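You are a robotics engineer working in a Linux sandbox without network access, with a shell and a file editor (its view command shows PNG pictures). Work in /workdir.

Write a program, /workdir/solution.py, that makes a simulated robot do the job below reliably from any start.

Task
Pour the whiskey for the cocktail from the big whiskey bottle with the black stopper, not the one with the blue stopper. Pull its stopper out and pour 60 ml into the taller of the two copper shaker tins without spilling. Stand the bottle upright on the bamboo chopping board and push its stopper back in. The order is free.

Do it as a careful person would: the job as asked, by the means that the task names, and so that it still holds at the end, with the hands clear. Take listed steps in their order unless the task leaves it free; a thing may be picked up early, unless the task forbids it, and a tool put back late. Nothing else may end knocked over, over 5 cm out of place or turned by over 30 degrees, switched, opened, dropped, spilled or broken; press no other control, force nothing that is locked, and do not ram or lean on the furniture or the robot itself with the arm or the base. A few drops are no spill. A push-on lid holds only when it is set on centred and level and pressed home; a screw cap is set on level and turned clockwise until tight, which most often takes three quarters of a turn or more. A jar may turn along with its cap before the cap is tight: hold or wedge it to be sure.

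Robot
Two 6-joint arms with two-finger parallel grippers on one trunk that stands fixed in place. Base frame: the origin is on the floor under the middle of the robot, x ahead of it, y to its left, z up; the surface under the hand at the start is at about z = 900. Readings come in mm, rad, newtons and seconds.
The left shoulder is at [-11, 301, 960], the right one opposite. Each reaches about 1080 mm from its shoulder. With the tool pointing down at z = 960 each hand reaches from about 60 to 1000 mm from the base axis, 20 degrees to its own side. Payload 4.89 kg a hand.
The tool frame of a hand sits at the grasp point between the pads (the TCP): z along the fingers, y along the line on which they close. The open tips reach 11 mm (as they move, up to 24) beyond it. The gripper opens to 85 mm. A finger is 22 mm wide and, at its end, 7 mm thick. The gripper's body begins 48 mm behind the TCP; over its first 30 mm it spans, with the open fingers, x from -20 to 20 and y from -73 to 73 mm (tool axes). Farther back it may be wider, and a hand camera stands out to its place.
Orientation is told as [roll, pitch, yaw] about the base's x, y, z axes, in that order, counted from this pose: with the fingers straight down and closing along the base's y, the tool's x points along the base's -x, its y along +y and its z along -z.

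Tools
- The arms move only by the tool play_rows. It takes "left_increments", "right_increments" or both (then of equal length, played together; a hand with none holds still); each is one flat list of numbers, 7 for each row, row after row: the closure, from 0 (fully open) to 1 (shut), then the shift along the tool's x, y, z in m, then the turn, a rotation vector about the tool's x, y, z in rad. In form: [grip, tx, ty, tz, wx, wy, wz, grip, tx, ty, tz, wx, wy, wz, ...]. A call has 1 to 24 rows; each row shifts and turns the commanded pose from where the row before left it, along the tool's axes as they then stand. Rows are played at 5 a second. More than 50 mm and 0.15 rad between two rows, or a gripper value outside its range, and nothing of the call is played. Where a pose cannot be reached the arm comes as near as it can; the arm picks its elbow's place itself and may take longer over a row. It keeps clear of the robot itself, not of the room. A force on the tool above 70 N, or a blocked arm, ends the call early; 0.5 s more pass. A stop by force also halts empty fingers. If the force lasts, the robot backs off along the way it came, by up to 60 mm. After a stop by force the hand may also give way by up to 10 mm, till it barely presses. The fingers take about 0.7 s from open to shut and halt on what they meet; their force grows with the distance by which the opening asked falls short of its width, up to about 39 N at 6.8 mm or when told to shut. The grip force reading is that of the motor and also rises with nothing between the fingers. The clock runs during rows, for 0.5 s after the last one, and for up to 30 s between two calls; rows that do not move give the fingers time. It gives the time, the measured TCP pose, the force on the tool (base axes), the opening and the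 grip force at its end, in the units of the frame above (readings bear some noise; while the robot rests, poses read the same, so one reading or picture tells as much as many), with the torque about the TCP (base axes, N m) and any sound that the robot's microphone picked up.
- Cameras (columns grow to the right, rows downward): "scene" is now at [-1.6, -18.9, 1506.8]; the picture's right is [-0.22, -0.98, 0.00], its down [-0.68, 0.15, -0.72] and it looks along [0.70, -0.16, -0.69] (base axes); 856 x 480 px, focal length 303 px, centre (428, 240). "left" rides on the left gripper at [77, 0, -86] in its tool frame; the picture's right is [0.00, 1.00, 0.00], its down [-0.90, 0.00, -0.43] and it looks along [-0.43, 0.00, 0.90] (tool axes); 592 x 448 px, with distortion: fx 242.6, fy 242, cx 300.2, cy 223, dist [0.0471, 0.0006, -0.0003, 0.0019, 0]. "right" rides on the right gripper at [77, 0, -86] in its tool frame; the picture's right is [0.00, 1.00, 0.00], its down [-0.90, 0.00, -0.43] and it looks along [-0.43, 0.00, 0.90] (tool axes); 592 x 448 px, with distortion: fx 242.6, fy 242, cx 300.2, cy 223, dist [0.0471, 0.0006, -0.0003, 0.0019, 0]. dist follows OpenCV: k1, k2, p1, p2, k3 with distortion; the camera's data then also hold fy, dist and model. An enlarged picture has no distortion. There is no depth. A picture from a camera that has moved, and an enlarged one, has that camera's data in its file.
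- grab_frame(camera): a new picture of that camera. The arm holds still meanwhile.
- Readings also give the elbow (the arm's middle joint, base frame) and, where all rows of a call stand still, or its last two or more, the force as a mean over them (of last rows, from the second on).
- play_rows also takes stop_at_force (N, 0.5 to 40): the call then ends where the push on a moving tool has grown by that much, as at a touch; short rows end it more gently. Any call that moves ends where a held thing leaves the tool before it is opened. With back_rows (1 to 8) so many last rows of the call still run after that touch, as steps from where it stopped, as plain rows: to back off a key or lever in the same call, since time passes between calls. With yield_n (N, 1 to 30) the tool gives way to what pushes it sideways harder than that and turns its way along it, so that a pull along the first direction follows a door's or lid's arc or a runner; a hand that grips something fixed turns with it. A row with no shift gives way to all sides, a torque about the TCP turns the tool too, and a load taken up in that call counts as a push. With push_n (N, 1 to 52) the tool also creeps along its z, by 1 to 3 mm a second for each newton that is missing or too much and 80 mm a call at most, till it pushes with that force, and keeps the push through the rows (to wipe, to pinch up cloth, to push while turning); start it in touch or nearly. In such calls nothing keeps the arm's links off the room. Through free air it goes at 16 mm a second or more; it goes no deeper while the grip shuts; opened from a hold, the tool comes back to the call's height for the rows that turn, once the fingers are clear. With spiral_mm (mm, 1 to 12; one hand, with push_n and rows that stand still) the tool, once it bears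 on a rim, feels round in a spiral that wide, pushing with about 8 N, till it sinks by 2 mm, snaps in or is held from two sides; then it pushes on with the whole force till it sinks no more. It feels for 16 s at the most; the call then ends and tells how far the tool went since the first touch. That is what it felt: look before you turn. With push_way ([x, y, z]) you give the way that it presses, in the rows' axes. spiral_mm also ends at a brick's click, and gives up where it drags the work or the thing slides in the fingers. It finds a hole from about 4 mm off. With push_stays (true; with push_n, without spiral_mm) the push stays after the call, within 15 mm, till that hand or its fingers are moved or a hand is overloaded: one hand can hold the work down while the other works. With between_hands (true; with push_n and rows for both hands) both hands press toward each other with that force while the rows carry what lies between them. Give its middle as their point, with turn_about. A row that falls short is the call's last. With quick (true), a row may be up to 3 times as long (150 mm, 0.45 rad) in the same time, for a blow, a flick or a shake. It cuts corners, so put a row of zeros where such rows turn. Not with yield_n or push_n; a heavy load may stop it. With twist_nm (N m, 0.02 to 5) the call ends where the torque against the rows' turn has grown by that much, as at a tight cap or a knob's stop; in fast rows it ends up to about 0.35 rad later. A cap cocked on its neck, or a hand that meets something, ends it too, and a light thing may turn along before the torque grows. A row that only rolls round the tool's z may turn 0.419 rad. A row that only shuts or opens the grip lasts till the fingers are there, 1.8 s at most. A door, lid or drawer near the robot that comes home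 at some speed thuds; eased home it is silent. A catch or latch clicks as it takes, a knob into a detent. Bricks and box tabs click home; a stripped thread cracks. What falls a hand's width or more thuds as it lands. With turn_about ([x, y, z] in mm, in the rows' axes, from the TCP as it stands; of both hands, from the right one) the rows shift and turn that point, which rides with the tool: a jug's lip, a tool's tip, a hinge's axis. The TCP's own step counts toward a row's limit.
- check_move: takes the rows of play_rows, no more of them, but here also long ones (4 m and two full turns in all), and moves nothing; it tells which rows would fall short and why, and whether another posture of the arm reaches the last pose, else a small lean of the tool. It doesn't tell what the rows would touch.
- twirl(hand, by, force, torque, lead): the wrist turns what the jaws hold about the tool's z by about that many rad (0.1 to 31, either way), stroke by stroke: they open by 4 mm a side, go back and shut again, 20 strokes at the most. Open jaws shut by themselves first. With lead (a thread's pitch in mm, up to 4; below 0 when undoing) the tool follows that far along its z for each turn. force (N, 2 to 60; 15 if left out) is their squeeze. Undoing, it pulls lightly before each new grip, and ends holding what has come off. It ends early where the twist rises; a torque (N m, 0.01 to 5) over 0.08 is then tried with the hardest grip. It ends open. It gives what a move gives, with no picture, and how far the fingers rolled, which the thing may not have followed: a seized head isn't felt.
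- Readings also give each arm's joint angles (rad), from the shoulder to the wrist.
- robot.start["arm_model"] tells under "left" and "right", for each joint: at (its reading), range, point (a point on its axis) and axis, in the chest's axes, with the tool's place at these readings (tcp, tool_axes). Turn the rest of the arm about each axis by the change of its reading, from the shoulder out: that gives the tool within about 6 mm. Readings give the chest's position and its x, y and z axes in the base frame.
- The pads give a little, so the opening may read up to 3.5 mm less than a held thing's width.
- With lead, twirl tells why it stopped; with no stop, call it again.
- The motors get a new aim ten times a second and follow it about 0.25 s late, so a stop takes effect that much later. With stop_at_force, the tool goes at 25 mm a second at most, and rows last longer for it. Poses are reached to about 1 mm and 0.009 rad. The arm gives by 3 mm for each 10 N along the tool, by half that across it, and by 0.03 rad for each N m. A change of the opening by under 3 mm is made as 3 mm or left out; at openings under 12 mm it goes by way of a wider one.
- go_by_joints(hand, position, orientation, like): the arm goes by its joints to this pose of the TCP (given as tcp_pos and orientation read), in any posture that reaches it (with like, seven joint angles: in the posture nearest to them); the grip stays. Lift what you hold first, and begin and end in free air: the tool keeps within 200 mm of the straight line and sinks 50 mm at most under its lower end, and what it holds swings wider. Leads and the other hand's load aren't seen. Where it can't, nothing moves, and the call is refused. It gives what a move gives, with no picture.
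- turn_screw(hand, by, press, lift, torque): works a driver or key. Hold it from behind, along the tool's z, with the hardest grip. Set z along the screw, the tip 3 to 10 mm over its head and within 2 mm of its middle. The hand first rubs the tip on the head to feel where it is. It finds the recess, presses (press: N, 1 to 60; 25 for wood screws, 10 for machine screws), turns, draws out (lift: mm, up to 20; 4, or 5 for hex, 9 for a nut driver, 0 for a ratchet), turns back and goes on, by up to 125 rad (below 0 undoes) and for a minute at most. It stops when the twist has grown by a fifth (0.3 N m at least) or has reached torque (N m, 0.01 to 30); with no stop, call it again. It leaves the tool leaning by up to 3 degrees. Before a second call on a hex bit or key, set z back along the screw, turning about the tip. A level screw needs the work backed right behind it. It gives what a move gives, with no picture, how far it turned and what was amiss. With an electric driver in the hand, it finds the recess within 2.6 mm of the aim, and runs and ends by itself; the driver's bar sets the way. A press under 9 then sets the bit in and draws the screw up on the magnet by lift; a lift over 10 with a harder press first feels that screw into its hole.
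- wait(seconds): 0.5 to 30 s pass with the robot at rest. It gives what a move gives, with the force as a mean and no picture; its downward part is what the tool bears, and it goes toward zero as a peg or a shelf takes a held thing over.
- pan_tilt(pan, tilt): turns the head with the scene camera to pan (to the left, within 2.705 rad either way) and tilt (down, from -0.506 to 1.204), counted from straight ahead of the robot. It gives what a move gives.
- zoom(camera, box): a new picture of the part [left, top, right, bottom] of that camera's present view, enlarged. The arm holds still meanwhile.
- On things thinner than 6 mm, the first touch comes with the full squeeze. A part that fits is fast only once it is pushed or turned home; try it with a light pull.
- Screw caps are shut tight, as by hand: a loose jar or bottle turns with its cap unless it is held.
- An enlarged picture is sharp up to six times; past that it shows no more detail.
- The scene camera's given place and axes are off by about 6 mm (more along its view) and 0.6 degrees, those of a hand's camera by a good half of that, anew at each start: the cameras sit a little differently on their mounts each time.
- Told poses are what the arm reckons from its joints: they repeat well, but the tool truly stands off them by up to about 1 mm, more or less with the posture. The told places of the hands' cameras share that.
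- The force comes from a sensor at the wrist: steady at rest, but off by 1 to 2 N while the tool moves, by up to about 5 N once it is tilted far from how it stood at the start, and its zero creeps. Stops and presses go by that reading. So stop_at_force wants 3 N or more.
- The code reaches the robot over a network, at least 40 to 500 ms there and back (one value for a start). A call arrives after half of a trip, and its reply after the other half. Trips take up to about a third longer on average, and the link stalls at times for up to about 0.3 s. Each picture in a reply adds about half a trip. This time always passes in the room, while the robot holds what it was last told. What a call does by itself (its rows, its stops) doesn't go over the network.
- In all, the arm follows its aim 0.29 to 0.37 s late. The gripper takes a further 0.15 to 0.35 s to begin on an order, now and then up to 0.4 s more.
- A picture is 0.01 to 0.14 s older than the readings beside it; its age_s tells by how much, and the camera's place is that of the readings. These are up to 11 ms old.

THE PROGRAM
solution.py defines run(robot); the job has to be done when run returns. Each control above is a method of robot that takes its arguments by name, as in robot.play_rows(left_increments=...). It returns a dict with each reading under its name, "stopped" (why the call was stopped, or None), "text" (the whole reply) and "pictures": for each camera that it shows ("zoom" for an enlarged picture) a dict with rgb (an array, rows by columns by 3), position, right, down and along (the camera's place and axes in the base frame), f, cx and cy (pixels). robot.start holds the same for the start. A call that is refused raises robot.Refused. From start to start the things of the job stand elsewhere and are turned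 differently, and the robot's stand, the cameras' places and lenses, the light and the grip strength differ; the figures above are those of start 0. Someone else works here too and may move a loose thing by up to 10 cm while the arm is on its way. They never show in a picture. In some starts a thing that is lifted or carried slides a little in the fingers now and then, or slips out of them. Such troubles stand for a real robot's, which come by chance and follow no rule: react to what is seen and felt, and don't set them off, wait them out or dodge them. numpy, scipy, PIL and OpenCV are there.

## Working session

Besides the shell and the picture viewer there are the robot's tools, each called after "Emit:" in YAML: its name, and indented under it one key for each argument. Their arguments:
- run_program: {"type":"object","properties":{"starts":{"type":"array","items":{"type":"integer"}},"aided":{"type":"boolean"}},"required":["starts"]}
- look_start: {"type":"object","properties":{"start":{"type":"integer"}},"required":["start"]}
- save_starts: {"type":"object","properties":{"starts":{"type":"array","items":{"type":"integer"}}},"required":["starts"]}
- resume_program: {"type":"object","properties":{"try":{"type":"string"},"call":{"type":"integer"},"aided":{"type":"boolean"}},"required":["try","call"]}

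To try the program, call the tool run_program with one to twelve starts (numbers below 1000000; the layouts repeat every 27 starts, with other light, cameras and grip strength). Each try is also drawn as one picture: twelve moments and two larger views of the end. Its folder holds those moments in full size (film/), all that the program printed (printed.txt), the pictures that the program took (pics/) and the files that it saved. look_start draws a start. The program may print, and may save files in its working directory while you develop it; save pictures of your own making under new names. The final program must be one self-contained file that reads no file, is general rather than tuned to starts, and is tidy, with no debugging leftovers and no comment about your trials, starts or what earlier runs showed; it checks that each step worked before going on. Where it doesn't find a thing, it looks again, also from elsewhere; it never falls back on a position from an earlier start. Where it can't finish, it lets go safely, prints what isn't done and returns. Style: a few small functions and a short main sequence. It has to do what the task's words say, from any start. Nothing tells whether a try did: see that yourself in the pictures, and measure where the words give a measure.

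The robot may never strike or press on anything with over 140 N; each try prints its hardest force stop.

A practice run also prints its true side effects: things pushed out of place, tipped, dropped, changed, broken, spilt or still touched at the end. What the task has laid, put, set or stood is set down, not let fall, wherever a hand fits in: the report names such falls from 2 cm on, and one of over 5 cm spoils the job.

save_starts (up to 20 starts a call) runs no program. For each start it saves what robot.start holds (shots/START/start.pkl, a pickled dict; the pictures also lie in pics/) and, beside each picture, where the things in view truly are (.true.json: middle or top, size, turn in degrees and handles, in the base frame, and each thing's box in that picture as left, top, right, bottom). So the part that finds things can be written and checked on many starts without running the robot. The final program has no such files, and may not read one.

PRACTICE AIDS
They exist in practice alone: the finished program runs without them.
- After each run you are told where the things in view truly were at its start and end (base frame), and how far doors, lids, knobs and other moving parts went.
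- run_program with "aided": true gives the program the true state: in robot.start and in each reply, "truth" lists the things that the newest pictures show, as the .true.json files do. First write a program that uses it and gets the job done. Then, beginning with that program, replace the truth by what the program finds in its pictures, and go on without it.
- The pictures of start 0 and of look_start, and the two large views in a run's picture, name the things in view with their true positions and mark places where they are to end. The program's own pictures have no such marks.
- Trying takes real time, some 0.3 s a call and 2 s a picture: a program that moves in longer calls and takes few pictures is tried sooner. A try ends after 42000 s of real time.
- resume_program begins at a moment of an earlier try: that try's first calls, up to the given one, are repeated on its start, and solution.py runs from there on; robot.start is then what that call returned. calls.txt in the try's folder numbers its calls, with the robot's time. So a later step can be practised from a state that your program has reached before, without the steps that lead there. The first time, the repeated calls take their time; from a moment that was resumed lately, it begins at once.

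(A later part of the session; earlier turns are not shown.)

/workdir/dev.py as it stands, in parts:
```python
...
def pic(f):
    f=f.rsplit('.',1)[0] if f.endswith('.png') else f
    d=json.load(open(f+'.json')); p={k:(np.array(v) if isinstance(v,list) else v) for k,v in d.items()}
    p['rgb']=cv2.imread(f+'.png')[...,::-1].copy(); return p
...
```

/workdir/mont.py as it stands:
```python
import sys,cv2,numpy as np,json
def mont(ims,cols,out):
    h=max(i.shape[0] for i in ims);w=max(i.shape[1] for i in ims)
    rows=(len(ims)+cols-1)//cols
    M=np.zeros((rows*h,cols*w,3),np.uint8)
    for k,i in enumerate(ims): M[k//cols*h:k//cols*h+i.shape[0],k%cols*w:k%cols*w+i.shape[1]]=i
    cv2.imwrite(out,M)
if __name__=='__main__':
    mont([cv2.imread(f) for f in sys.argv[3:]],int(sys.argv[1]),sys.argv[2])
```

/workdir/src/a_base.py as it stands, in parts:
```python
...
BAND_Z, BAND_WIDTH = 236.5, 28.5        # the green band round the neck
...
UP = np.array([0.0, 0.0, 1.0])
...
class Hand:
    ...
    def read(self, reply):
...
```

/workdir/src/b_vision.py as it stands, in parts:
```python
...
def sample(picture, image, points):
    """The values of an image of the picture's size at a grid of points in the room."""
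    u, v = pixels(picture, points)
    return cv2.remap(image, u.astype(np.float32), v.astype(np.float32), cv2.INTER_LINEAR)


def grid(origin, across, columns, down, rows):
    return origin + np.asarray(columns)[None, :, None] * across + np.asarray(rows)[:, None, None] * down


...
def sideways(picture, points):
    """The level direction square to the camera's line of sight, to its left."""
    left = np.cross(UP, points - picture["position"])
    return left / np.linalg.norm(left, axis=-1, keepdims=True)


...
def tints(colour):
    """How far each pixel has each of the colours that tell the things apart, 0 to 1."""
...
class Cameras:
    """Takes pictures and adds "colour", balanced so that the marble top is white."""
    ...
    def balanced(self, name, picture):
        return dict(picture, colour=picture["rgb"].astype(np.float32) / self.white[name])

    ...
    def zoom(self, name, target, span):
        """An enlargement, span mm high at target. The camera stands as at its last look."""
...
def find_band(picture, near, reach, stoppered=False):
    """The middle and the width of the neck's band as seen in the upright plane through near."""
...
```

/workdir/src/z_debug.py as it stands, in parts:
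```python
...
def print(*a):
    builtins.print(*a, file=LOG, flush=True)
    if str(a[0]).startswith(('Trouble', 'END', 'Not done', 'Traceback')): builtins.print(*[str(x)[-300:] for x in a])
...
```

Emit:
run_program:
  starts: [85,86,87,88,89,90,91,92,93,94,95,96]
  aided: true

```text
start 85: the program ran to its end; ended at 226 s after 122 calls; force stops 0; side effects: none; picture: runs/035_start85/film.png
truly, at the start (base frame, mm): rye whiskey bottle middle [765.0, -95.0, 1029.0], turned -178.0 degrees; large copper shaker tin middle [468.0, -236.0, 988.0], turned 107.0 degrees; chopping board top [578.0, 143.0, 918.0], turned 88.0 degrees; bitters cap middle [620.0, -145.0, 1062.0], turned 112.0 degrees; bitters bottle middle [620.0, -145.0, 984.0], turned 112.0 degrees; part-peeled orange middle [591.0, 188.0, 955.0], turned 90.0 degrees; half-lifted orange peel middle [618.0, 163.0, 968.0], turned 90.0 degrees; cork stopper middle [765.0, -95.0, 1158.0], turned -178.0 degrees; cork stopper middle [804.0, -208.0, 1158.0], turned 142.0 degrees; gilt rocks glass middle [485.0, -450.0, 946.0], turned 110.0 degrees; gilt glass mug middle [637.0, -344.0, 946.0], turned 18.0 degrees; torn orange end middle [532.0, -67.0, 917.0], turned 90.0 degrees; bamboo chopping board middle [578.0, 143.0, 909.0], turned 88.0 degrees
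truly, at the end (base frame, mm): rye whiskey bottle middle [492.0, 42.0, 1047.0], turned 145.0 degrees; large copper shaker tin middle [468.0, -236.0, 988.0], turned 107.0 degrees; chopping board top [578.0, 143.0, 918.0], turned 88.0 degrees; cork stopper middle [492.0, 42.0, 1176.0], turned 136.0 degrees; part-peeled orange middle [591.0, 188.0, 955.0], turned 90.0 degrees; half-lifted orange peel middle [618.0, 163.0, 968.0], turned 90.0 degrees; bamboo chopping board middle [578.0, 143.0, 909.0], turned 88.0 degrees; torn orange end middle [532.0, -67.0, 917.0], turned 90.0 degrees; orange peel middle [651.0, 152.0, 923.0]; bitters cap middle [620.0, -145.0, 1062.0], turned 112.0 degrees; bitters bottle middle [620.0, -145.0, 984.0], turned 112.0 degrees; small copper shaker tin middle [475.0, -565.0, 964.0], turned 90.0 degrees; tall copper jigger middle [600.0, -515.0, 961.0], turned 90.0 degrees; black muddler middle [590.0, -625.0, 1004.0], turned 90.0 degrees
truly, parts that move: syrup pump slides from 0 (shut) to 13 (open) mm: -0 at the start, -0 to -0 on the way, -0 at the end
END poured 1.1 heard popsnap ([492.0, 42.0, 1176.0], 0)

start 86: the program ran to its end; ended at 229 s after 123 calls; force stops 0; side effects: none; picture: runs/035_start86/film.png
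truly, at the start (base frame, mm): rye whiskey bottle middle [767.0, -93.0, 1029.0], turned 177.0 degrees; large copper shaker tin middle [470.0, -189.0, 988.0], turned 19.0 degrees; chopping board top [578.0, 142.0, 918.0], turned 88.0 degrees; bitters cap middle [620.0, -146.0, 1062.0], turned 112.0 degrees; bitters bottle middle [620.0, -146.0, 984.0], turned 112.0 degrees; cork stopper middle [767.0, -93.0, 1158.0], turned 177.0 degrees; part-peeled orange middle [591.0, 187.0, 955.0], turned 90.0 degrees; cork stopper middle [804.0, -209.0, 1158.0], turned 142.0 degrees; half-lifted orange peel middle [618.0, 163.0, 968.0], turned 90.0 degrees; torn orange end middle [532.0, -67.0, 917.0], turned 90.0 degrees; gilt rocks glass middle [485.0, -450.0, 946.0], turned 110.0 degrees; gilt glass mug middle [636.0, -344.0, 946.0], turned 18.0 degrees; bamboo chopping board middle [578.0, 142.0, 909.0], turned 88.0 degrees
truly, at the end (base frame, mm): rye whiskey bottle middle [489.0, 50.0, 1047.0], turned 120.0 degrees; large copper shaker tin middle [470.0, -189.0, 988.0], turned 19.0 degrees; chopping board top [578.0, 142.0, 918.0], turned 88.0 degrees; cork stopper middle [489.0, 50.0, 1176.0], turned 120.0 degrees; part-peeled orange middle [591.0, 187.0, 955.0], turned 90.0 degrees; half-lifted orange peel middle [618.0, 163.0, 968.0], turned 90.0 degrees; bamboo chopping board middle [578.0, 142.0, 909.0], turned 88.0 degrees; orange peel middle [651.0, 152.0, 923.0]; bitters cap middle [620.0, -146.0, 1062.0], turned 112.0 degrees; bitters bottle middle [620.0, -146.0, 984.0], turned 112.0 degrees; small copper shaker tin middle [475.0, -565.0, 964.0], turned 90.0 degrees; tall copper jigger middle [600.0, -515.0, 961.0], turned 90.0 degrees; black muddler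 middle [590.0, -625.0, 1004.0], turned 90.0 degrees
truly, parts that move: syrup pump slides from 0 (shut) to 13 (open) mm: -0 at the start, -0 to -0 on the way, -0 at the end
END poured 0.2 heard popsnap ([489.0, 50.0, 1176.0], 0)

start 87: the program ran to its end; ended at 220 s after 121 calls; force stops 0; side effects: none; picture: runs/035_start87/film.png
truly, at the start (base frame, mm): rye whiskey bottle middle [884.0, -3.0, 1029.0], turned -32.0 degrees; large copper shaker tin middle [477.0, -166.0, 988.0], turned -29.0 degrees; chopping board top [578.0, 143.0, 918.0], turned 88.0 degrees; bitters cap middle [620.0, -145.0, 1062.0], turned 112.0 degrees; part-peeled orange middle [591.0, 188.0, 955.0], turned 90.0 degrees; half-lifted orange peel middle [618.0, 163.0, 968.0], turned 90.0 degrees; bitters bottle middle [620.0, -145.0, 984.0], turned 112.0 degrees; torn orange end middle [532.0, -67.0, 917.0], turned 90.0 degrees; bamboo chopping board middle [578.0, 143.0, 909.0], turned 88.0 degrees
truly, at the end (base frame, mm): rye whiskey bottle middle [494.0, 37.0, 1047.0], turned -61.0 degrees; large copper shaker tin middle [477.0, -166.0, 988.0], turned -29.0 degrees; cork stopper middle [494.0, 37.0, 1176.0], turned -61.0 degrees; part-peeled orange middle [591.0, 188.0, 955.0], turned 90.0 degrees; half-lifted orange peel middle [618.0, 163.0, 968.0], turned 90.0 degrees; bamboo chopping board middle [578.0, 143.0, 909.0], turned 88.0 degrees; orange peel middle [651.0, 152.0, 923.0]; torn orange end middle [532.0, -67.0, 917.0], turned 90.0 degrees; bitters cap middle [620.0, -145.0, 1062.0], turned 112.0 degrees; bitters bottle middle [620.0, -145.0, 984.0], turned 112.0 degrees; small copper shaker tin middle [475.0, -565.0, 964.0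], turned 90.0 degrees; tall copper jigger middle [600.0, -515.0, 961.0], turned 90.0 degrees; black muddler middle [590.0, -625.0, 1004.0], turned 90.0 degrees; gilt rocks glass middle [485.0, -450.0, 946.0], turned 110.0 degrees
truly, parts that move: syrup pump slides from 0 (shut) to 13 (open) mm: -0 at the start, -0 to -0 on the way, -0 at the end
END poured 0.1 heard popsnap ([494.0, 37.0, 1176.0], 0)

start 88: the program ran to its end; ended at 249 s after 123 calls; force stops 0; side effects: none; picture: runs/035_start88/film.png
truly, at the start (base frame, mm): rye whiskey bottle middle [801.0, -79.0, 1029.0], turned -166.0 degrees; large copper shaker tin middle [446.0, -289.0, 988.0], turned 166.0 degrees; chopping board top [528.0, 142.0, 918.0], turned 88.0 degrees; bitters cap middle [570.0, -146.0, 1062.0], turned 112.0 degrees; half-lifted orange peel middle [568.0, 163.0, 968.0], turned 90.0 degrees; part-peeled orange middle [541.0, 187.0, 955.0], turned 90.0 degrees; bamboo chopping board middle [528.0, 142.0, 909.0], turned 88.0 degrees; bitters bottle middle [570.0, -146.0, 984.0], turned 112.0 degrees; torn orange end middle [482.0, -67.0, 917.0], turned 90.0 degrees; orange peel middle [601.0, 151.0, 923.0]; cork stopper middle [754.0, -209.0, 1158.0], turned 142.0 degrees
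truly, at the end (base frame, mm): rye whiskey bottle middle [494.0, 51.0, 1047.0], turned 150.0 degrees; large copper shaker tin middle [446.0, -289.0, 988.0], turned 166.0 degrees; cork stopper middle [494.0, 51.0, 1176.0], turned 150.0 degrees; part-peeled orange middle [541.0, 187.0, 955.0], turned 90.0 degrees; half-lifted orange peel middle [568.0, 163.0, 968.0], turned 90.0 degrees; bamboo chopping board middle [528.0, 142.0, 909.0], turned 88.0 degrees; torn orange end middle [482.0, -67.0, 917.0], turned 90.0 degrees; orange peel middle [601.0, 151.0, 923.0]; bitters cap middle [570.0, -146.0, 1062.0], turned 112.0 degrees; bitters bottle middle [570.0, -146.0, 984.0], turned 112.0 degrees; tall copper jigger middle [550.0, -515.0, 961.0], turned 90.0 degrees; black muddler middle [540.0, -625.0, 1004.0], turned 90.0 degrees; small copper shaker tin middle [425.0, -565.0, 964.0], turned 90.0 degrees; cork stopper middle [754.0, -209.0, 1158.0], turned 142.0 degrees
truly, parts that move: syrup pump slides from 0 (shut) to 13 (open) mm: -0 at the start, -0 to -0 on the way, -0 at the end
END poured 0.6 heard popsnap ([494.0, 51.0, 1176.0], 0)

start 89: the program ran to its end; ended at 111 s after 96 calls; force stops 0; side effects: none; picture: runs/035_start89/film.png
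truly, at the start (base frame, mm): rye whiskey bottle middle [650.0, -139.0, 1029.0], turned 129.0 degrees; large copper shaker tin middle [447.0, -226.0, 988.0], turned 90.0 degrees; chopping board top [528.0, 142.0, 918.0], turned 88.0 degrees; bitters cap middle [570.0, -146.0, 1062.0], turned 112.0 degrees; cork stopper middle [650.0, -139.0, 1158.0], turned 129.0 degrees; half-lifted orange peel middle [568.0, 163.0, 968.0], turned 90.0 degrees; part-peeled orange middle [541.0, 187.0, 955.0], turned 90.0 degrees; bamboo chopping board middle [528.0, 142.0, 909.0], turned 88.0 degrees; torn orange end middle [482.0, -67.0, 917.0], turned 90.0 degrees; bitters bottle middle [570.0, -146.0, 984.0], turned 112.0 degrees; orange peel middle [601.0, 151.0, 923.0]; cork stopper middle [754.0, -209.0, 1158.0], turned 142.0 degrees
truly, at the end (base frame, mm): rye whiskey bottle middle [650.0, -139.0, 1029.0], turned 129.0 degrees; large copper shaker tin middle [447.0, -226.0, 988.0], turned 90.0 degrees; chopping board top [528.0, 142.0, 918.0], turned 88.0 degrees; cork stopper middle [650.0, -139.0, 1158.0], turned 129.0 degrees; bitters cap middle [570.0, -146.0, 1062.0], turned 112.0 degrees; half-lifted orange peel middle [568.0, 163.0, 968.0], turned 90.0 degrees; cork stopper middle [754.0, -209.0, 1158.0], turned 142.0 degrees; part-peeled orange middle [541.0, 187.0, 955.0], turned 90.0 degrees; orange peel middle [601.0, 151.0, 923.0]; bamboo chopping board middle [528.0, 142.0, 909.0], turned 88.0 degrees; bitters bottle middle [570.0, -146.0, 984.0], turned 112.0 degrees; torn orange end middle [482.0, -67.0, 917.0], turned 90.0 degrees; wheat whiskey bottle middle [754.0, -209.0, 1029.0], turned 142.0 degrees; tall copper jigger middle [550.0, -515.0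, 961.0], turned 90.0 degrees; black muddler middle [540.0, -625.0, 1004.0], turned 90.0 degrees; small copper shaker tin middle [425.0, -565.0, 964.0], turned 90.0 degrees
truly, parts that move: syrup pump slides from 0 (shut) to 13 (open) mm: -0 at the start, -0 to -0 on the way, -0 at the end
Trouble: the bottle's neck is not to be seen
Trouble: the bottle's neck is not to be seen
Trouble: the bottle's neck is not to be seen
Trouble: the bottle's neck is not to be seen
Trouble: the bottle's neck is not to be seen
Not done: pouring 60 ml into the tall tin.
Not done: standing the bottle on the board with its stopper pushed back in.
END poured 0.0 heard  ([650.0, -139.0, 1158.0], 0)

start 90: the program ran to its end; ended at 226 s after 125 calls; force stops 0; side effects: none; picture: runs/035_start90/film.png
truly, at the start (base frame, mm): rye whiskey bottle middle [776.0, 48.0, 1029.0], turned 54.0 degrees; large copper shaker tin middle [431.0, -141.0, 988.0], turned -22.0 degrees; chopping board top [528.0, 192.0, 918.0], turned 88.0 degrees; bitters cap middle [570.0, -96.0, 1062.0], turned 112.0 degrees; bitters bottle middle [570.0, -96.0, 984.0], turned 112.0 degrees; cork stopper middle [754.0, -159.0, 1158.0], turned 142.0 degrees; torn orange end middle [482.0, -17.0, 917.0], turned 90.0 degrees; half-lifted orange peel middle [568.0, 213.0, 968.0], turned 90.0 degrees; part-peeled orange middle [541.0, 237.0, 955.0], turned 90.0 degrees
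truly, at the end (base frame, mm): rye whiskey bottle middle [437.0, 110.0, 1047.0], turned 90.0 degrees; large copper shaker tin middle [431.0, -141.0, 988.0], turned -22.0 degrees; chopping board top [528.0, 192.0, 918.0], turned 88.0 degrees; cork stopper middle [437.0, 110.0, 1176.0], turned 82.0 degrees; bamboo chopping board middle [528.0, 192.0, 909.0], turned 88.0 degrees; orange peel middle [601.0, 201.0, 923.0]; torn orange end middle [482.0, -17.0, 917.0], turned 90.0 degrees; bitters cap middle [570.0, -96.0, 1062.0], turned 112.0 degrees; bitters bottle middle [570.0, -96.0, 984.0], turned 112.0 degrees; black muddler middle [540.0, -575.0, 1004.0], turned 90.0 degrees; small copper shaker tin middle [425.0, -515.0, 964.0], turned 90.0 degrees; tall copper jigger middle [550.0, -465.0, 961.0], turned 90.0 degrees
END poured 0.3 heard popsnap ([437.0, 110.0, 1176.0], 0)

start 91: the program ran to its end; ended at 228 s after 126 calls; force stops 0; side effects: none; picture: runs/035_start91/film.png
truly, at the start (base frame, mm): rye whiskey bottle middle [846.0, -5.0, 1029.0], turned 66.0 degrees; large copper shaker tin middle [459.0, -274.0, 988.0], turned -137.0 degrees; chopping board top [578.0, 142.0, 918.0], turned 88.0 degrees; bitters cap middle [620.0, -146.0, 1062.0], turned 112.0 degrees; part-peeled orange middle [591.0, 187.0, 955.0], turned 90.0 degrees; half-lifted orange peel middle [618.0, 163.0, 968.0], turned 90.0 degrees; bamboo chopping board middle [578.0, 142.0, 909.0], turned 88.0 degrees
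truly, at the end (base frame, mm): rye whiskey bottle middle [482.0, 54.0, 1047.0], turned 100.0 degrees; large copper shaker tin middle [459.0, -274.0, 988.0], turned -137.0 degrees; chopping board top [578.0, 142.0, 918.0], turned 88.0 degrees; cork stopper middle [482.0, 54.0, 1176.0], turned 109.0 degrees; part-peeled orange middle [591.0, 187.0, 955.0], turned 90.0 degrees; half-lifted orange peel middle [618.0, 163.0, 968.0], turned 90.0 degrees; bamboo chopping board middle [578.0, 142.0, 909.0], turned 88.0 degrees; orange peel middle [651.0, 151.0, 923.0]; torn orange end middle [532.0, -67.0, 917.0], turned 90.0 degrees; bitters cap middle [620.0, -146.0, 1062.0], turned 112.0 degrees; bitters bottle middle [620.0, -146.0, 984.0], turned 112.0 degrees; small copper shaker tin middle [475.0, -565.0, 964.0], turned 90.0 degrees; tall copper jigger middle [600.0, -515.0, 961.0], turned 90.0 degrees; black muddler middle [590.0, -625.0, 1004.0], turned 90.0 degrees
truly, parts that move: syrup pump slides from 0 (shut) to 13 (open) mm: -0 at the start, -0 to -0 on the way, -0 at the end
END poured 0.1 heard popsnap ([482.0, 54.0, 1176.0], 0)

start 92: the program ran to its end; ended at 265 s after 127 calls; force stops 0; side effects: none; picture: runs/035_start92/film.png
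truly, at the start (base frame, mm): rye whiskey bottle middle [838.0, -49.0, 1029.0], turned -107.0 degrees; large copper shaker tin middle [493.0, -171.0, 988.0], turned -64.0 degrees; chopping board top [578.0, 142.0, 918.0], turned 88.0 degrees; bitters cap middle [620.0, -146.0, 1062.0], turned 112.0 degrees; part-peeled orange middle [591.0, 187.0, 955.0], turned 90.0 degrees; half-lifted orange peel middle [618.0, 163.0, 968.0], turned 90.0 degrees; bamboo chopping board middle [578.0, 142.0, 909.0], turned 88.0 degrees; torn orange end middle [532.0, -67.0, 917.0], turned 90.0 degrees; bitters bottle middle [620.0, -146.0, 984.0], turned 112.0 degrees
truly, at the end (base frame, mm): rye whiskey bottle middle [483.0, 39.0, 1047.0], turned -75.0 degrees; large copper shaker tin middle [493.0, -171.0, 988.0], turned -64.0 degrees; chopping board top [578.0, 142.0, 918.0], turned 88.0 degrees; cork stopper middle [483.0, 39.0, 1176.0], turned -66.0 degrees; part-peeled orange middle [591.0, 187.0, 955.0], turned 90.0 degrees; half-lifted orange peel middle [618.0, 163.0, 968.0], turned 90.0 degrees; bamboo chopping board middle [578.0, 142.0, 909.0], turned 88.0 degrees; orange peel middle [651.0, 151.0, 923.0]; bitters cap middle [620.0, -146.0, 1062.0], turned 112.0 degrees; bitters bottle middle [620.0, -146.0, 984.0], turned 112.0 degrees; small copper shaker tin middle [475.0, -565.0, 964.0], turned 90.0 degrees; tall copper jigger middle [600.0, -515.0, 961.0], turned 90.0 degrees; black muddler middle [590.0, -625.0, 1004.0], turned 90.0 degrees; gilt rocks glass middle [485.0, -450.0, 946.0], turned 110.0 degrees
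truly, parts that move: syrup pump slides from 0 (shut) to 13 (open) mm: -0 at the start, -0 to -0 on the way, -0 at the end
END poured -2.2 heard popsnap ([483.0, 39.0, 1176.0], 0)

start 93: the program ran to its end; ended at 226 s after 122 calls; force stops 0; side effects: none; picture: runs/035_start93/film.png
truly, at the start (base frame, mm): rye whiskey bottle middle [827.0, -10.0, 1029.0], turned -129.0 degrees; large copper shaker tin middle [449.0, -295.0, 988.0], turned -104.0 degrees; chopping board top [578.0, 92.0, 918.0], turned 88.0 degrees; bitters cap middle [620.0, -196.0, 1062.0], turned 112.0 degrees; part-peeled orange middle [591.0, 137.0, 955.0], turned 90.0 degrees; half-lifted orange peel middle [618.0, 113.0, 968.0], turned 90.0 degrees; bamboo chopping board middle [578.0, 92.0, 909.0], turned 88.0 degrees; bitters bottle middle [620.0, -196.0, 984.0], turned 112.0 degrees; torn orange end middle [532.0, -117.0, 917.0], turned 90.0 degrees
truly, at the end (base frame, mm): rye whiskey bottle middle [497.0, 10.0, 1047.0], turned -90.0 degrees; large copper shaker tin middle [449.0, -295.0, 988.0], turned -104.0 degrees; chopping board top [578.0, 92.0, 918.0], turned 88.0 degrees; cork stopper middle [497.0, 10.0, 1176.0], turned -81.0 degrees; part-peeled orange middle [591.0, 137.0, 955.0], turned 90.0 degrees; half-lifted orange peel middle [618.0, 113.0, 968.0], turned 90.0 degrees; bamboo chopping board middle [578.0, 92.0, 909.0], turned 88.0 degrees; orange peel middle [651.0, 101.0, 923.0]; torn orange end middle [532.0, -117.0, 917.0], turned 90.0 degrees; bitters cap middle [620.0, -196.0, 1062.0], turned 112.0 degrees; bitters bottle middle [620.0, -196.0, 984.0], turned 112.0 degrees; small copper shaker tin middle [475.0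, -615.0, 964.0], turned 90.0 degrees; tall copper jigger middle [600.0, -565.0, 961.0], turned 90.0 degrees
truly, parts that move: syrup pump slides from 0 (shut) to 13 (open) mm: -0 at the start, -0 to -0 on the way, -0 at the end
END poured 0.6 heard popsnap ([497.0, 10.0, 1176.0], 0)

start 94: the program ran to its end; ended at 219 s after 126 calls; force stops 0; side effects: none; picture: runs/035_start94/film.png
truly, at the start (base frame, mm): rye whiskey bottle middle [840.0, -114.0, 1029.0], turned 85.0 degrees; large copper shaker tin middle [450.0, -285.0, 988.0], turned -125.0 degrees; chopping board top [578.0, 92.0, 918.0], turned 88.0 degrees; bitters cap middle [620.0, -196.0, 1062.0], turned 112.0 degrees; part-peeled orange middle [591.0, 137.0, 955.0], turned 90.0 degrees; half-lifted orange peel middle [618.0, 113.0, 968.0], turned 90.0 degrees; bitters bottle middle [620.0, -196.0, 984.0], turned 112.0 degrees; gilt rocks glass middle [485.0, -500.0, 946.0], turned 110.0 degrees; bamboo chopping board middle [578.0, 92.0, 909.0], turned 88.0 degrees; torn orange end middle [532.0, -117.0, 917.0], turned 90.0 degrees; cork stopper middle [804.0, -259.0, 1158.0], turned 142.0 degrees; gilt glass mug middle [636.0, -394.0, 946.0], turned 18.0 degrees
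truly, at the end (base frame, mm): rye whiskey bottle middle [498.0, 6.0, 1047.0], turned 115.0 degrees; large copper shaker tin middle [450.0, -285.0, 988.0], turned -125.0 degrees; chopping board top [578.0, 92.0, 918.0], turned 88.0 degrees; cork stopper middle [498.0, 6.0, 1176.0], turned 115.0 degrees; part-peeled orange middle [591.0, 137.0, 955.0], turned 90.0 degrees; half-lifted orange peel middle [618.0, 113.0, 968.0], turned 90.0 degrees; bamboo chopping board middle [578.0, 92.0, 909.0], turned 88.0 degrees; orange peel middle [651.0, 101.0, 923.0]; torn orange end middle [532.0, -117.0, 917.0], turned 90.0 degrees; bitters cap middle [620.0, -196.0, 1062.0], turned 112.0 degrees; bitters bottle middle [620.0, -196.0, 984.0], turned 112.0 degrees; small copper shaker tin middle [475.0, -615.0, 964.0], turned 90.0 degrees; tall copper jigger middle [600.0, -565.0, 961.0], turned 90.0 degrees
truly, parts that move: syrup pump slides from 0 (shut) to 13 (open) mm: -0 at the start, -0 to -0 on the way, -0 at the end
END poured -0.1 heard popsnap ([498.0, 6.0, 1176.0], 0)

start 95: the program ran to its end; ended at 231 s after 119 calls; force stops 0; side effects: none; picture: runs/035_start95/film.png
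truly, at the start (base frame, mm): rye whiskey bottle middle [723.0, -96.0, 1029.0], turned 7.0 degrees; large copper shaker tin middle [413.0, -244.0, 988.0], turned 22.0 degrees; chopping board top [478.0, 93.0, 918.0], turned 88.0 degrees; bitters cap middle [520.0, -195.0, 1062.0], turned 112.0 degrees; half-lifted orange peel middle [518.0, 113.0, 968.0], turned 90.0 degrees; part-peeled orange middle [491.0, 137.0, 955.0], turned 90.0 degrees; cork stopper middle [704.0, -258.0, 1158.0], turned 142.0 degrees; bitters bottle middle [520.0, -195.0, 984.0], turned 112.0 degrees; bamboo chopping board middle [478.0, 93.0, 909.0], turned 88.0 degrees; cork stopper middle [723.0, -96.0, 1158.0], turned 7.0 degrees; orange peel middle [551.0, 102.0, 923.0]
truly, at the end (base frame, mm): rye whiskey bottle middle [491.0, -12.0, 1047.0], turned -45.0 degrees; large copper shaker tin middle [413.0, -244.0, 988.0], turned 22.0 degrees; cork stopper middle [491.0, -12.0, 1176.0], turned -45.0 degrees; half-lifted orange peel middle [518.0, 113.0, 968.0], turned 90.0 degrees; bamboo chopping board middle [478.0, 93.0, 909.0], turned 88.0 degrees; orange peel middle [551.0, 102.0, 923.0]; torn orange end middle [432.0, -117.0, 917.0], turned 90.0 degrees; bitters cap middle [520.0, -195.0, 1062.0], turned 112.0 degrees; bitters bottle middle [520.0, -195.0, 984.0], turned 112.0 degrees; cork stopper middle [704.0, -258.0, 1158.0], turned 142.0 degrees; tall copper jigger middle [500.0, -565.0, 961.0], turned 90.0 degrees; black muddler middle [490.0, -675.0, 1004.0], turned 90.0 degrees
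truly, parts that move: syrup pump slides from 0 (shut) to 13 (open) mm: -0 at the start, -0 to -0 on the way, -0 at the end
END poured 1.7 heard popsnap ([491.0, -12.0, 1176.0], 0)

start 96: the program ran to its end; ended at 271 s after 124 calls; force stops 0; side effects: none; picture: runs/035_start96/film.png
truly, at the start (base frame, mm): rye whiskey bottle middle [650.0, -89.0, 1029.0], turned 129.0 degrees; large copper shaker tin middle [422.0, -133.0, 988.0], turned -46.0 degrees; chopping board top [528.0, 193.0, 918.0], turned 88.0 degrees; cork stopper middle [650.0, -89.0, 1158.0], turned 129.0 degrees; bitters cap middle [570.0, -95.0, 1062.0], turned 112.0 degrees; half-lifted orange peel middle [568.0, 213.0, 968.0], turned 90.0 degrees; part-peeled orange middle [541.0, 237.0, 955.0], turned 90.0 degrees; bitters bottle middle [570.0, -95.0, 984.0], turned 112.0 degrees; cork stopper middle [754.0, -158.0, 1158.0], turned 142.0 degrees
truly, at the end (base frame, mm): rye whiskey bottle middle [481.0, 104.0, 1047.0], turned 120.0 degrees; large copper shaker tin middle [422.0, -133.0, 988.0], turned -46.0 degrees; cork stopper middle [481.0, 104.0, 1176.0], turned 111.0 degrees; part-peeled orange middle [541.0, 237.0, 955.0], turned 90.0 degrees; half-lifted orange peel middle [568.0, 213.0, 968.0], turned 90.0 degrees; bamboo chopping board middle [528.0, 193.0, 909.0], turned 88.0 degrees; orange peel middle [601.0, 202.0, 923.0]; torn orange end middle [482.0, -17.0, 917.0], turned 90.0 degrees; bitters cap middle [570.0, -95.0, 1062.0], turned 112.0 degrees; bitters bottle middle [570.0, -95.0, 984.0], turned 112.0 degrees; black muddler middle [540.0, -575.0, 1004.0], turned 90.0 degrees; small copper shaker tin middle [425.0, -515.0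, 964.0], turned 90.0 degrees; tall copper jigger middle [550.0, -465.0, 961.0], turned 90.0 degrees
END poured -1.3 heard popsnap ([481.0, 104.0, 1176.0], 0)
```

```bash
cd /workdir && cut -c1-200 runs/035_start89/log.txt | head -8; ls runs/035_start89/pics | grep png | head -12 | tr '\n' ' '; cat dev.py | head -40; python3 mont.py 2 /tmp/m.png $(ls runs/035_start89/pics/0[01]*left.png | sed -n 3p) $(ls runs/035_start89/pics/01*zoom.png | head -1)
```

```text
find_eye_error #4-4 t=7.5 [-4.4  0.7  2. ]
survey #4-7 t=8.7 ('err', array([-5., 14.]), [array([ 750., -194.,  900.]), array([ 560., -131.,  900.])])
plan_neck_grip #8-9 t=10.7 (-75, 30)
sight_bottle #10-12 t=15.1 (17.6, 'err', array([ 2.6, -1.9]), ([650.0, -139.0, 1029.0], 129.0, 0))
plan_neck_grip #12-13 t=15.1 (-85, 30)
Trouble: the bottle's neck is not to be seen
find_eye_error #23-23 t=29.8 [-4.4  0.9  2. ]
survey #23-26 t=31.0 ('err', array([-5., 14.]), [array([ 750., -194.,  900.]), array([ 560., -131.,  900.])])
000_left.png 000_right.png 000_scene.png 005_left.png 007_scene.png 008_zoom.png 013_left.png 014_zoom.png 017_left.png 018_zoom.png 027_left.png 029_scene.png import json,cv2,numpy as np,glob
from mont import mont
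np.set_printoptions(precision=2,suppress=True,linewidth=200)
def pic(f):
    f=f.rsplit('.',1)[0] if f.endswith('.png') else f
    d=json.load(open(f+'.json')); p={k:(np.array(v) if isinstance(v,list) else v) for k,v in d.items()}
    p['rgb']=cv2.imread(f+'.png')[...,::-1].copy(); return p
def proj(pic,P):
    d=np.asarray(P,float)-pic['position']; z=d@pic['along']
    x,y=d@pic['right']/z,d@pic['down']/z
    if 'dist' in pic:
        k1,k2,p1,p2,k3=pic['dist']; r=x*x+y*y; s=1+r*(k1+r*(k2+r*k3))
        x,y=x*s+2*p1*x*y+p2*(r+2*x*x),y*s+p1*(r+2*y*y)+2*p2*x*y
    return np.stack([pic['cx']+pic['f']*x,pic['cy']+pic.get('fy',pic['f'])*y],-1)
def sample(pic,P,img=None):
    uv=proj(pic,P).astype(np.float32)
    return cv2.remap(pic['rgb'] if img is None else img,uv[...,0],uv[...,1],cv2.INTER_LINEAR)
def truth(s):
    d={}
    for c in ['scene','left','right']:
        for t in json.load(open(f'/workdir/shots/{s}/pics/000_{c}.true.json'))['things']: d.setdefault(t['name'],t)
    o=d['part-peeled orange']['centre']; sh=np.array([o[0]-541,o[1]-137,0.])
    return dict(rye=np.array(d['rye whiskey bottle']['centre']),yaw=d['rye whiskey bottle']['yaw'],tin=np.array(d['large copper shaker tin']['centre']),shift=sh,wheat=sh+[754,-258,1029],bitters=sh+[570,-195,984],board=sh+[528,93,918])
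```

View /tmp/m.png

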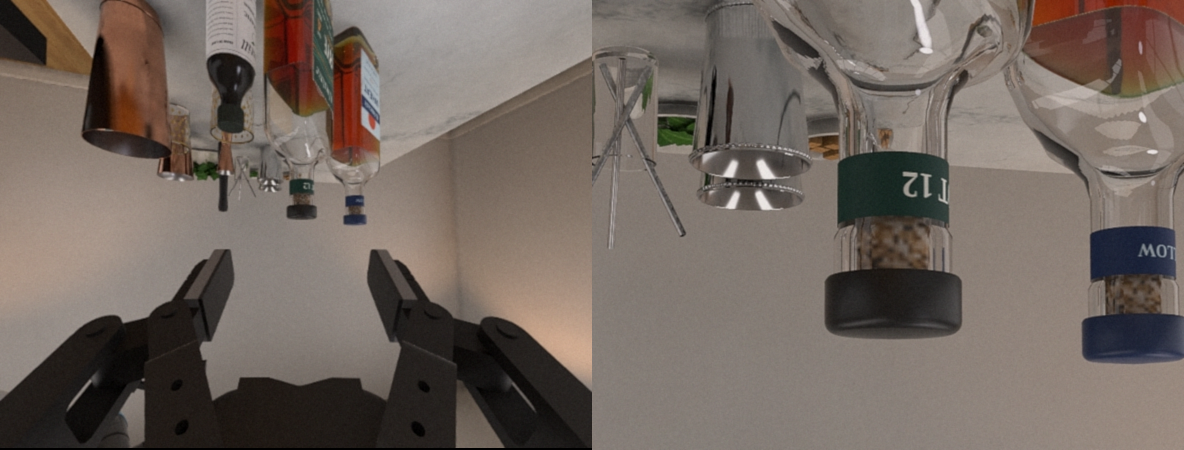

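```bash
cd /workdir && cat > t15.py <<'E'
import sys,numpy as np,cv2
from dev import pic
exec(open('src/a_base.py').read()+open('src/b_vision.py').read())
np.set_printoptions(precision=1,suppress=True)
d='runs/035_start89/pics/'
class R: start={'pictures':{c:pic(d+'000_'+c) for c in('scene','left','right')}}
C=Cameras(R); print(C.white)
near=np.array([652.6,-140.9,900+BAND_Z]); ims=[]
for n,reach in (('017_left',170),('018_zoom',50)):
    p=C.balanced('left',pic(d+n)); b=find_band(p,near,reach,True); print(n,b)
    left=sideways(p,near); across,heights=np.arange(-reach,reach,0.33),np.arange(-55,75,0.33)
    colour=sample(p,p['colour'],grid(near,left,across,UP,heights)); t=tints(cv2.GaussianBlur(colour,(0,0),1))
    m=cv2.morphologyEx((t['green']>0.5).astype(np.uint8),cv2.MORPH_OPEN,np.ones((5,5))); m=cv2.morphologyEx(m,cv2.MORPH_CLOSE,np.ones((31,13)))
    print(cv2.connectedComponentsWithStats(m)[2][1:])
    ims.append(np.vstack([np.clip(colour[::-1,:,::-1]*255,0,255),np.dstack([m[::-1]*255]*3)]).astype(np.uint8))
    if b: near=p['position']+(b[0]-p['position'])*BAND_WIDTH/b[1]; print(near)
cv2.imwrite('/tmp/m.png',np.hstack(ims))
E
python3 t15.py
```

```text
{'scene': array([187., 184., 184.], dtype=float32), 'left': array([176., 168., 162.], dtype=float32), 'right': array([190., 181., 174.], dtype=float32)}
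017_left (array([ 648.6, -141.3, 1129.7]), np.float64(33.140972452494076))
[[ 260   95   80   50 2221]
 [ 451  119    7    9   61]
 [ 471  123   79   50 3485]]
[ 645.9 -104.6 1138.9]
018_zoom None
[[ 104  144   92   49 3145]
 [   0  151   12   17  181]]
```

View /tmp/m.png

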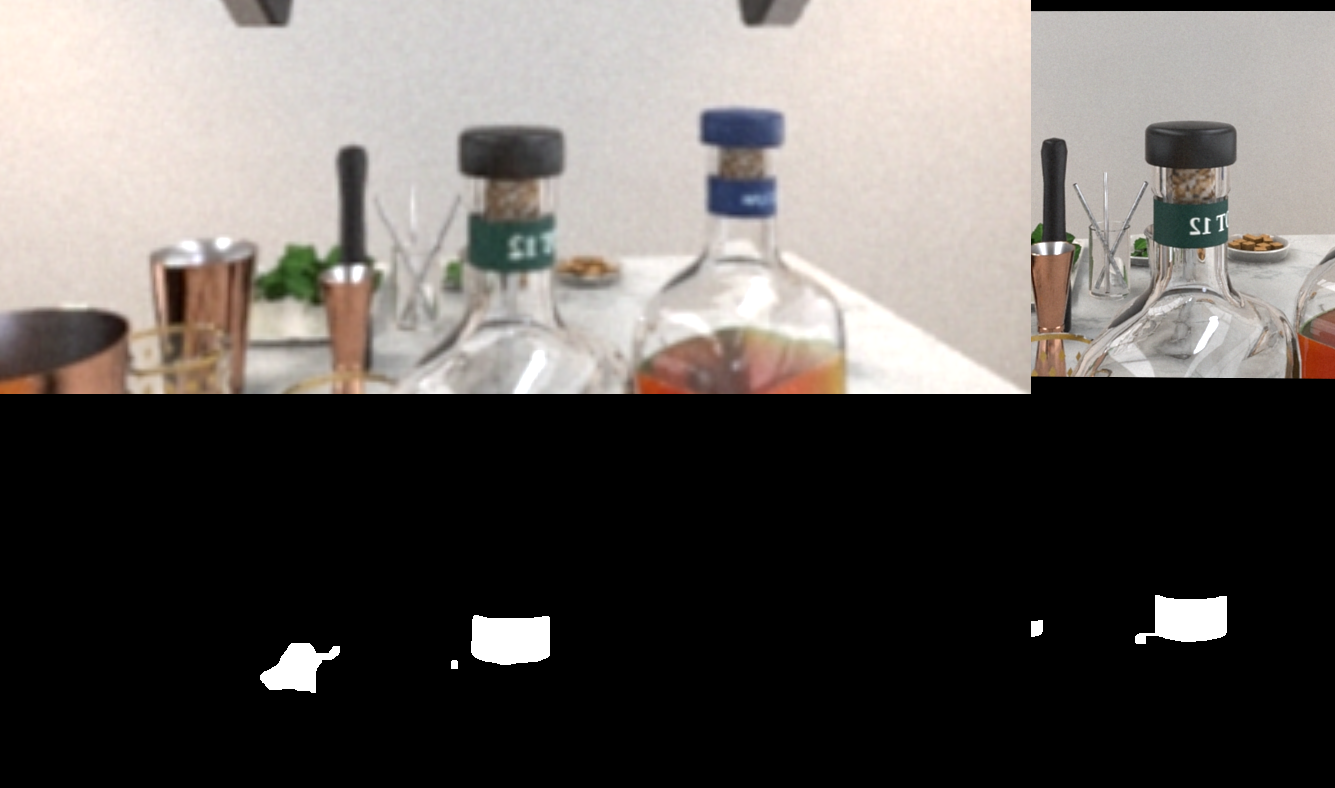

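```bash
cd /workdir && cat > t16.py <<'E'
import sys,glob,numpy as np,cv2
from dev import pic
exec(open('src/a_base.py').read()+open('src/b_vision.py').read())
np.set_printoptions(precision=3,suppress=True,linewidth=200)
B=[];M=[]
for d in sorted(glob.glob('runs/02[1237]_*/pics/')+glob.glob('runs/035*/pics/')):
    class R: start={'pictures':{c:pic(d+'000_'+c) for c in('scene','left','right')}}
    C=Cameras(R)
    def feats(p,sel=None):
        c=cv2.GaussianBlur(p['colour'],(0,0),1); g=tints(c)['green']>0.8
        if sel is not None: g&=sel
        g=cv2.erode(g.astype(np.uint8),np.ones((3,3)))>0
        r,gr,b=c[g].T; t=r+gr+b+.08
        return np.array([(b-r)/t,(gr-b)/t,(gr-r)/t,(b-r)/(gr-r)]).T
    z=sorted(glob.glob(d+'*zoom.png'))[2]
    p=C.balanced('left',pic(z))
    if p['rgb'].shape[1]!=592: continue
    sel=np.zeros(p['rgb'].shape[:2],bool); sel[140:300,240:350]=1
    f=feats(p,sel)
    if len(f)>200: B.append(np.r_[np.median(f,0),np.percentile(f[:,3],[5,95])])
    f=feats(C.balanced('right',pic(d+'000_right')))
    f=f[f[:,3]<0.2] if len(f) else f
    if len(f)>100: M.append(np.r_[np.median(f,0),np.percentile(f[:,3],[5,95])])
print(len(B));print(np.percentile(B,[0,5,50,95,100],axis=0));print(len(M));print(np.percentile(M,[0,5,50,95,100],axis=0))
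E
python3 t16.py; head -30 t12.py
```

```text
52
[[0.088 0.019 0.113 0.71  0.649 0.783]
 [0.09  0.022 0.12  0.748 0.675 0.813]
 [0.099 0.028 0.127 0.784 0.728 0.852]
 [0.113 0.035 0.138 0.826 0.763 0.91 ]
 [0.119 0.039 0.142 0.861 0.794 0.929]]
38
[[-0.106  0.213  0.136 -0.737 -1.177 -0.576]
 [-0.096  0.221  0.14  -0.642 -1.07  -0.491]
 [-0.082  0.233  0.15  -0.537 -0.901 -0.403]
 [-0.068  0.248  0.157 -0.456 -0.666 -0.311]
 [-0.061  0.253  0.16  -0.384 -0.657 -0.257]]
from dev import *
import sys,re; sys.path.insert(0,'/tmp')
import solution as S, importlib.util
src=open('/tmp/old_sol.py').read().split('# ======== development')[0]
import types; O=types.ModuleType('O'); exec(src,O.__dict__)
def cams(d):
    class R: pass
    r=R(); r.start={'pictures':{n:pic(f'{d}/pics/000_{n}.png') for n in ('scene','left','right')}}
    return S.Cameras(r)
n=0; fills=[]
for d in sorted(glob.glob('runs/01[458]_*')):
    C=cams(d)
    T=[np.array(eval(m)) for m in re.findall(r"sight_bottle.*\((\[[-\d., ]+\]), [-\d.]+, \d+\)\)",open(d+'/log.txt').read())]
    fs=sorted(glob.glob(d+'/pics/*.png'))
    for i,f in enumerate(fs):
        if f.endswith('left.png') and '000' not in f[-14:]:
          for g,reach in ((f,170),(fs[i+1] if i+1<len(fs) else '',50)):
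            if reach==50 and not g.endswith('zoom.png'): continue
            p=C.balanced('left',pic(g)); p0=pic(f)
            t=min(T,key=lambda t:np.linalg.norm(np.array(S.pixels(p0,t+[0,0,107.5]))-[300,200])+0.2*np.linalg.norm(t-p0['position']))+[0,0,107.5]
            a,b=O.find_band(p,t,reach,False),S.find_band(p,t,reach,False); n+=1
            if (a is None)!=(b is None) or (a is not None and (np.abs(a[0]-b[0]).max()>.3 or abs(a[1]-b[1])>.2)): print(g,a,b)
            elif a is None: print(g,'both none')
print(n)
```

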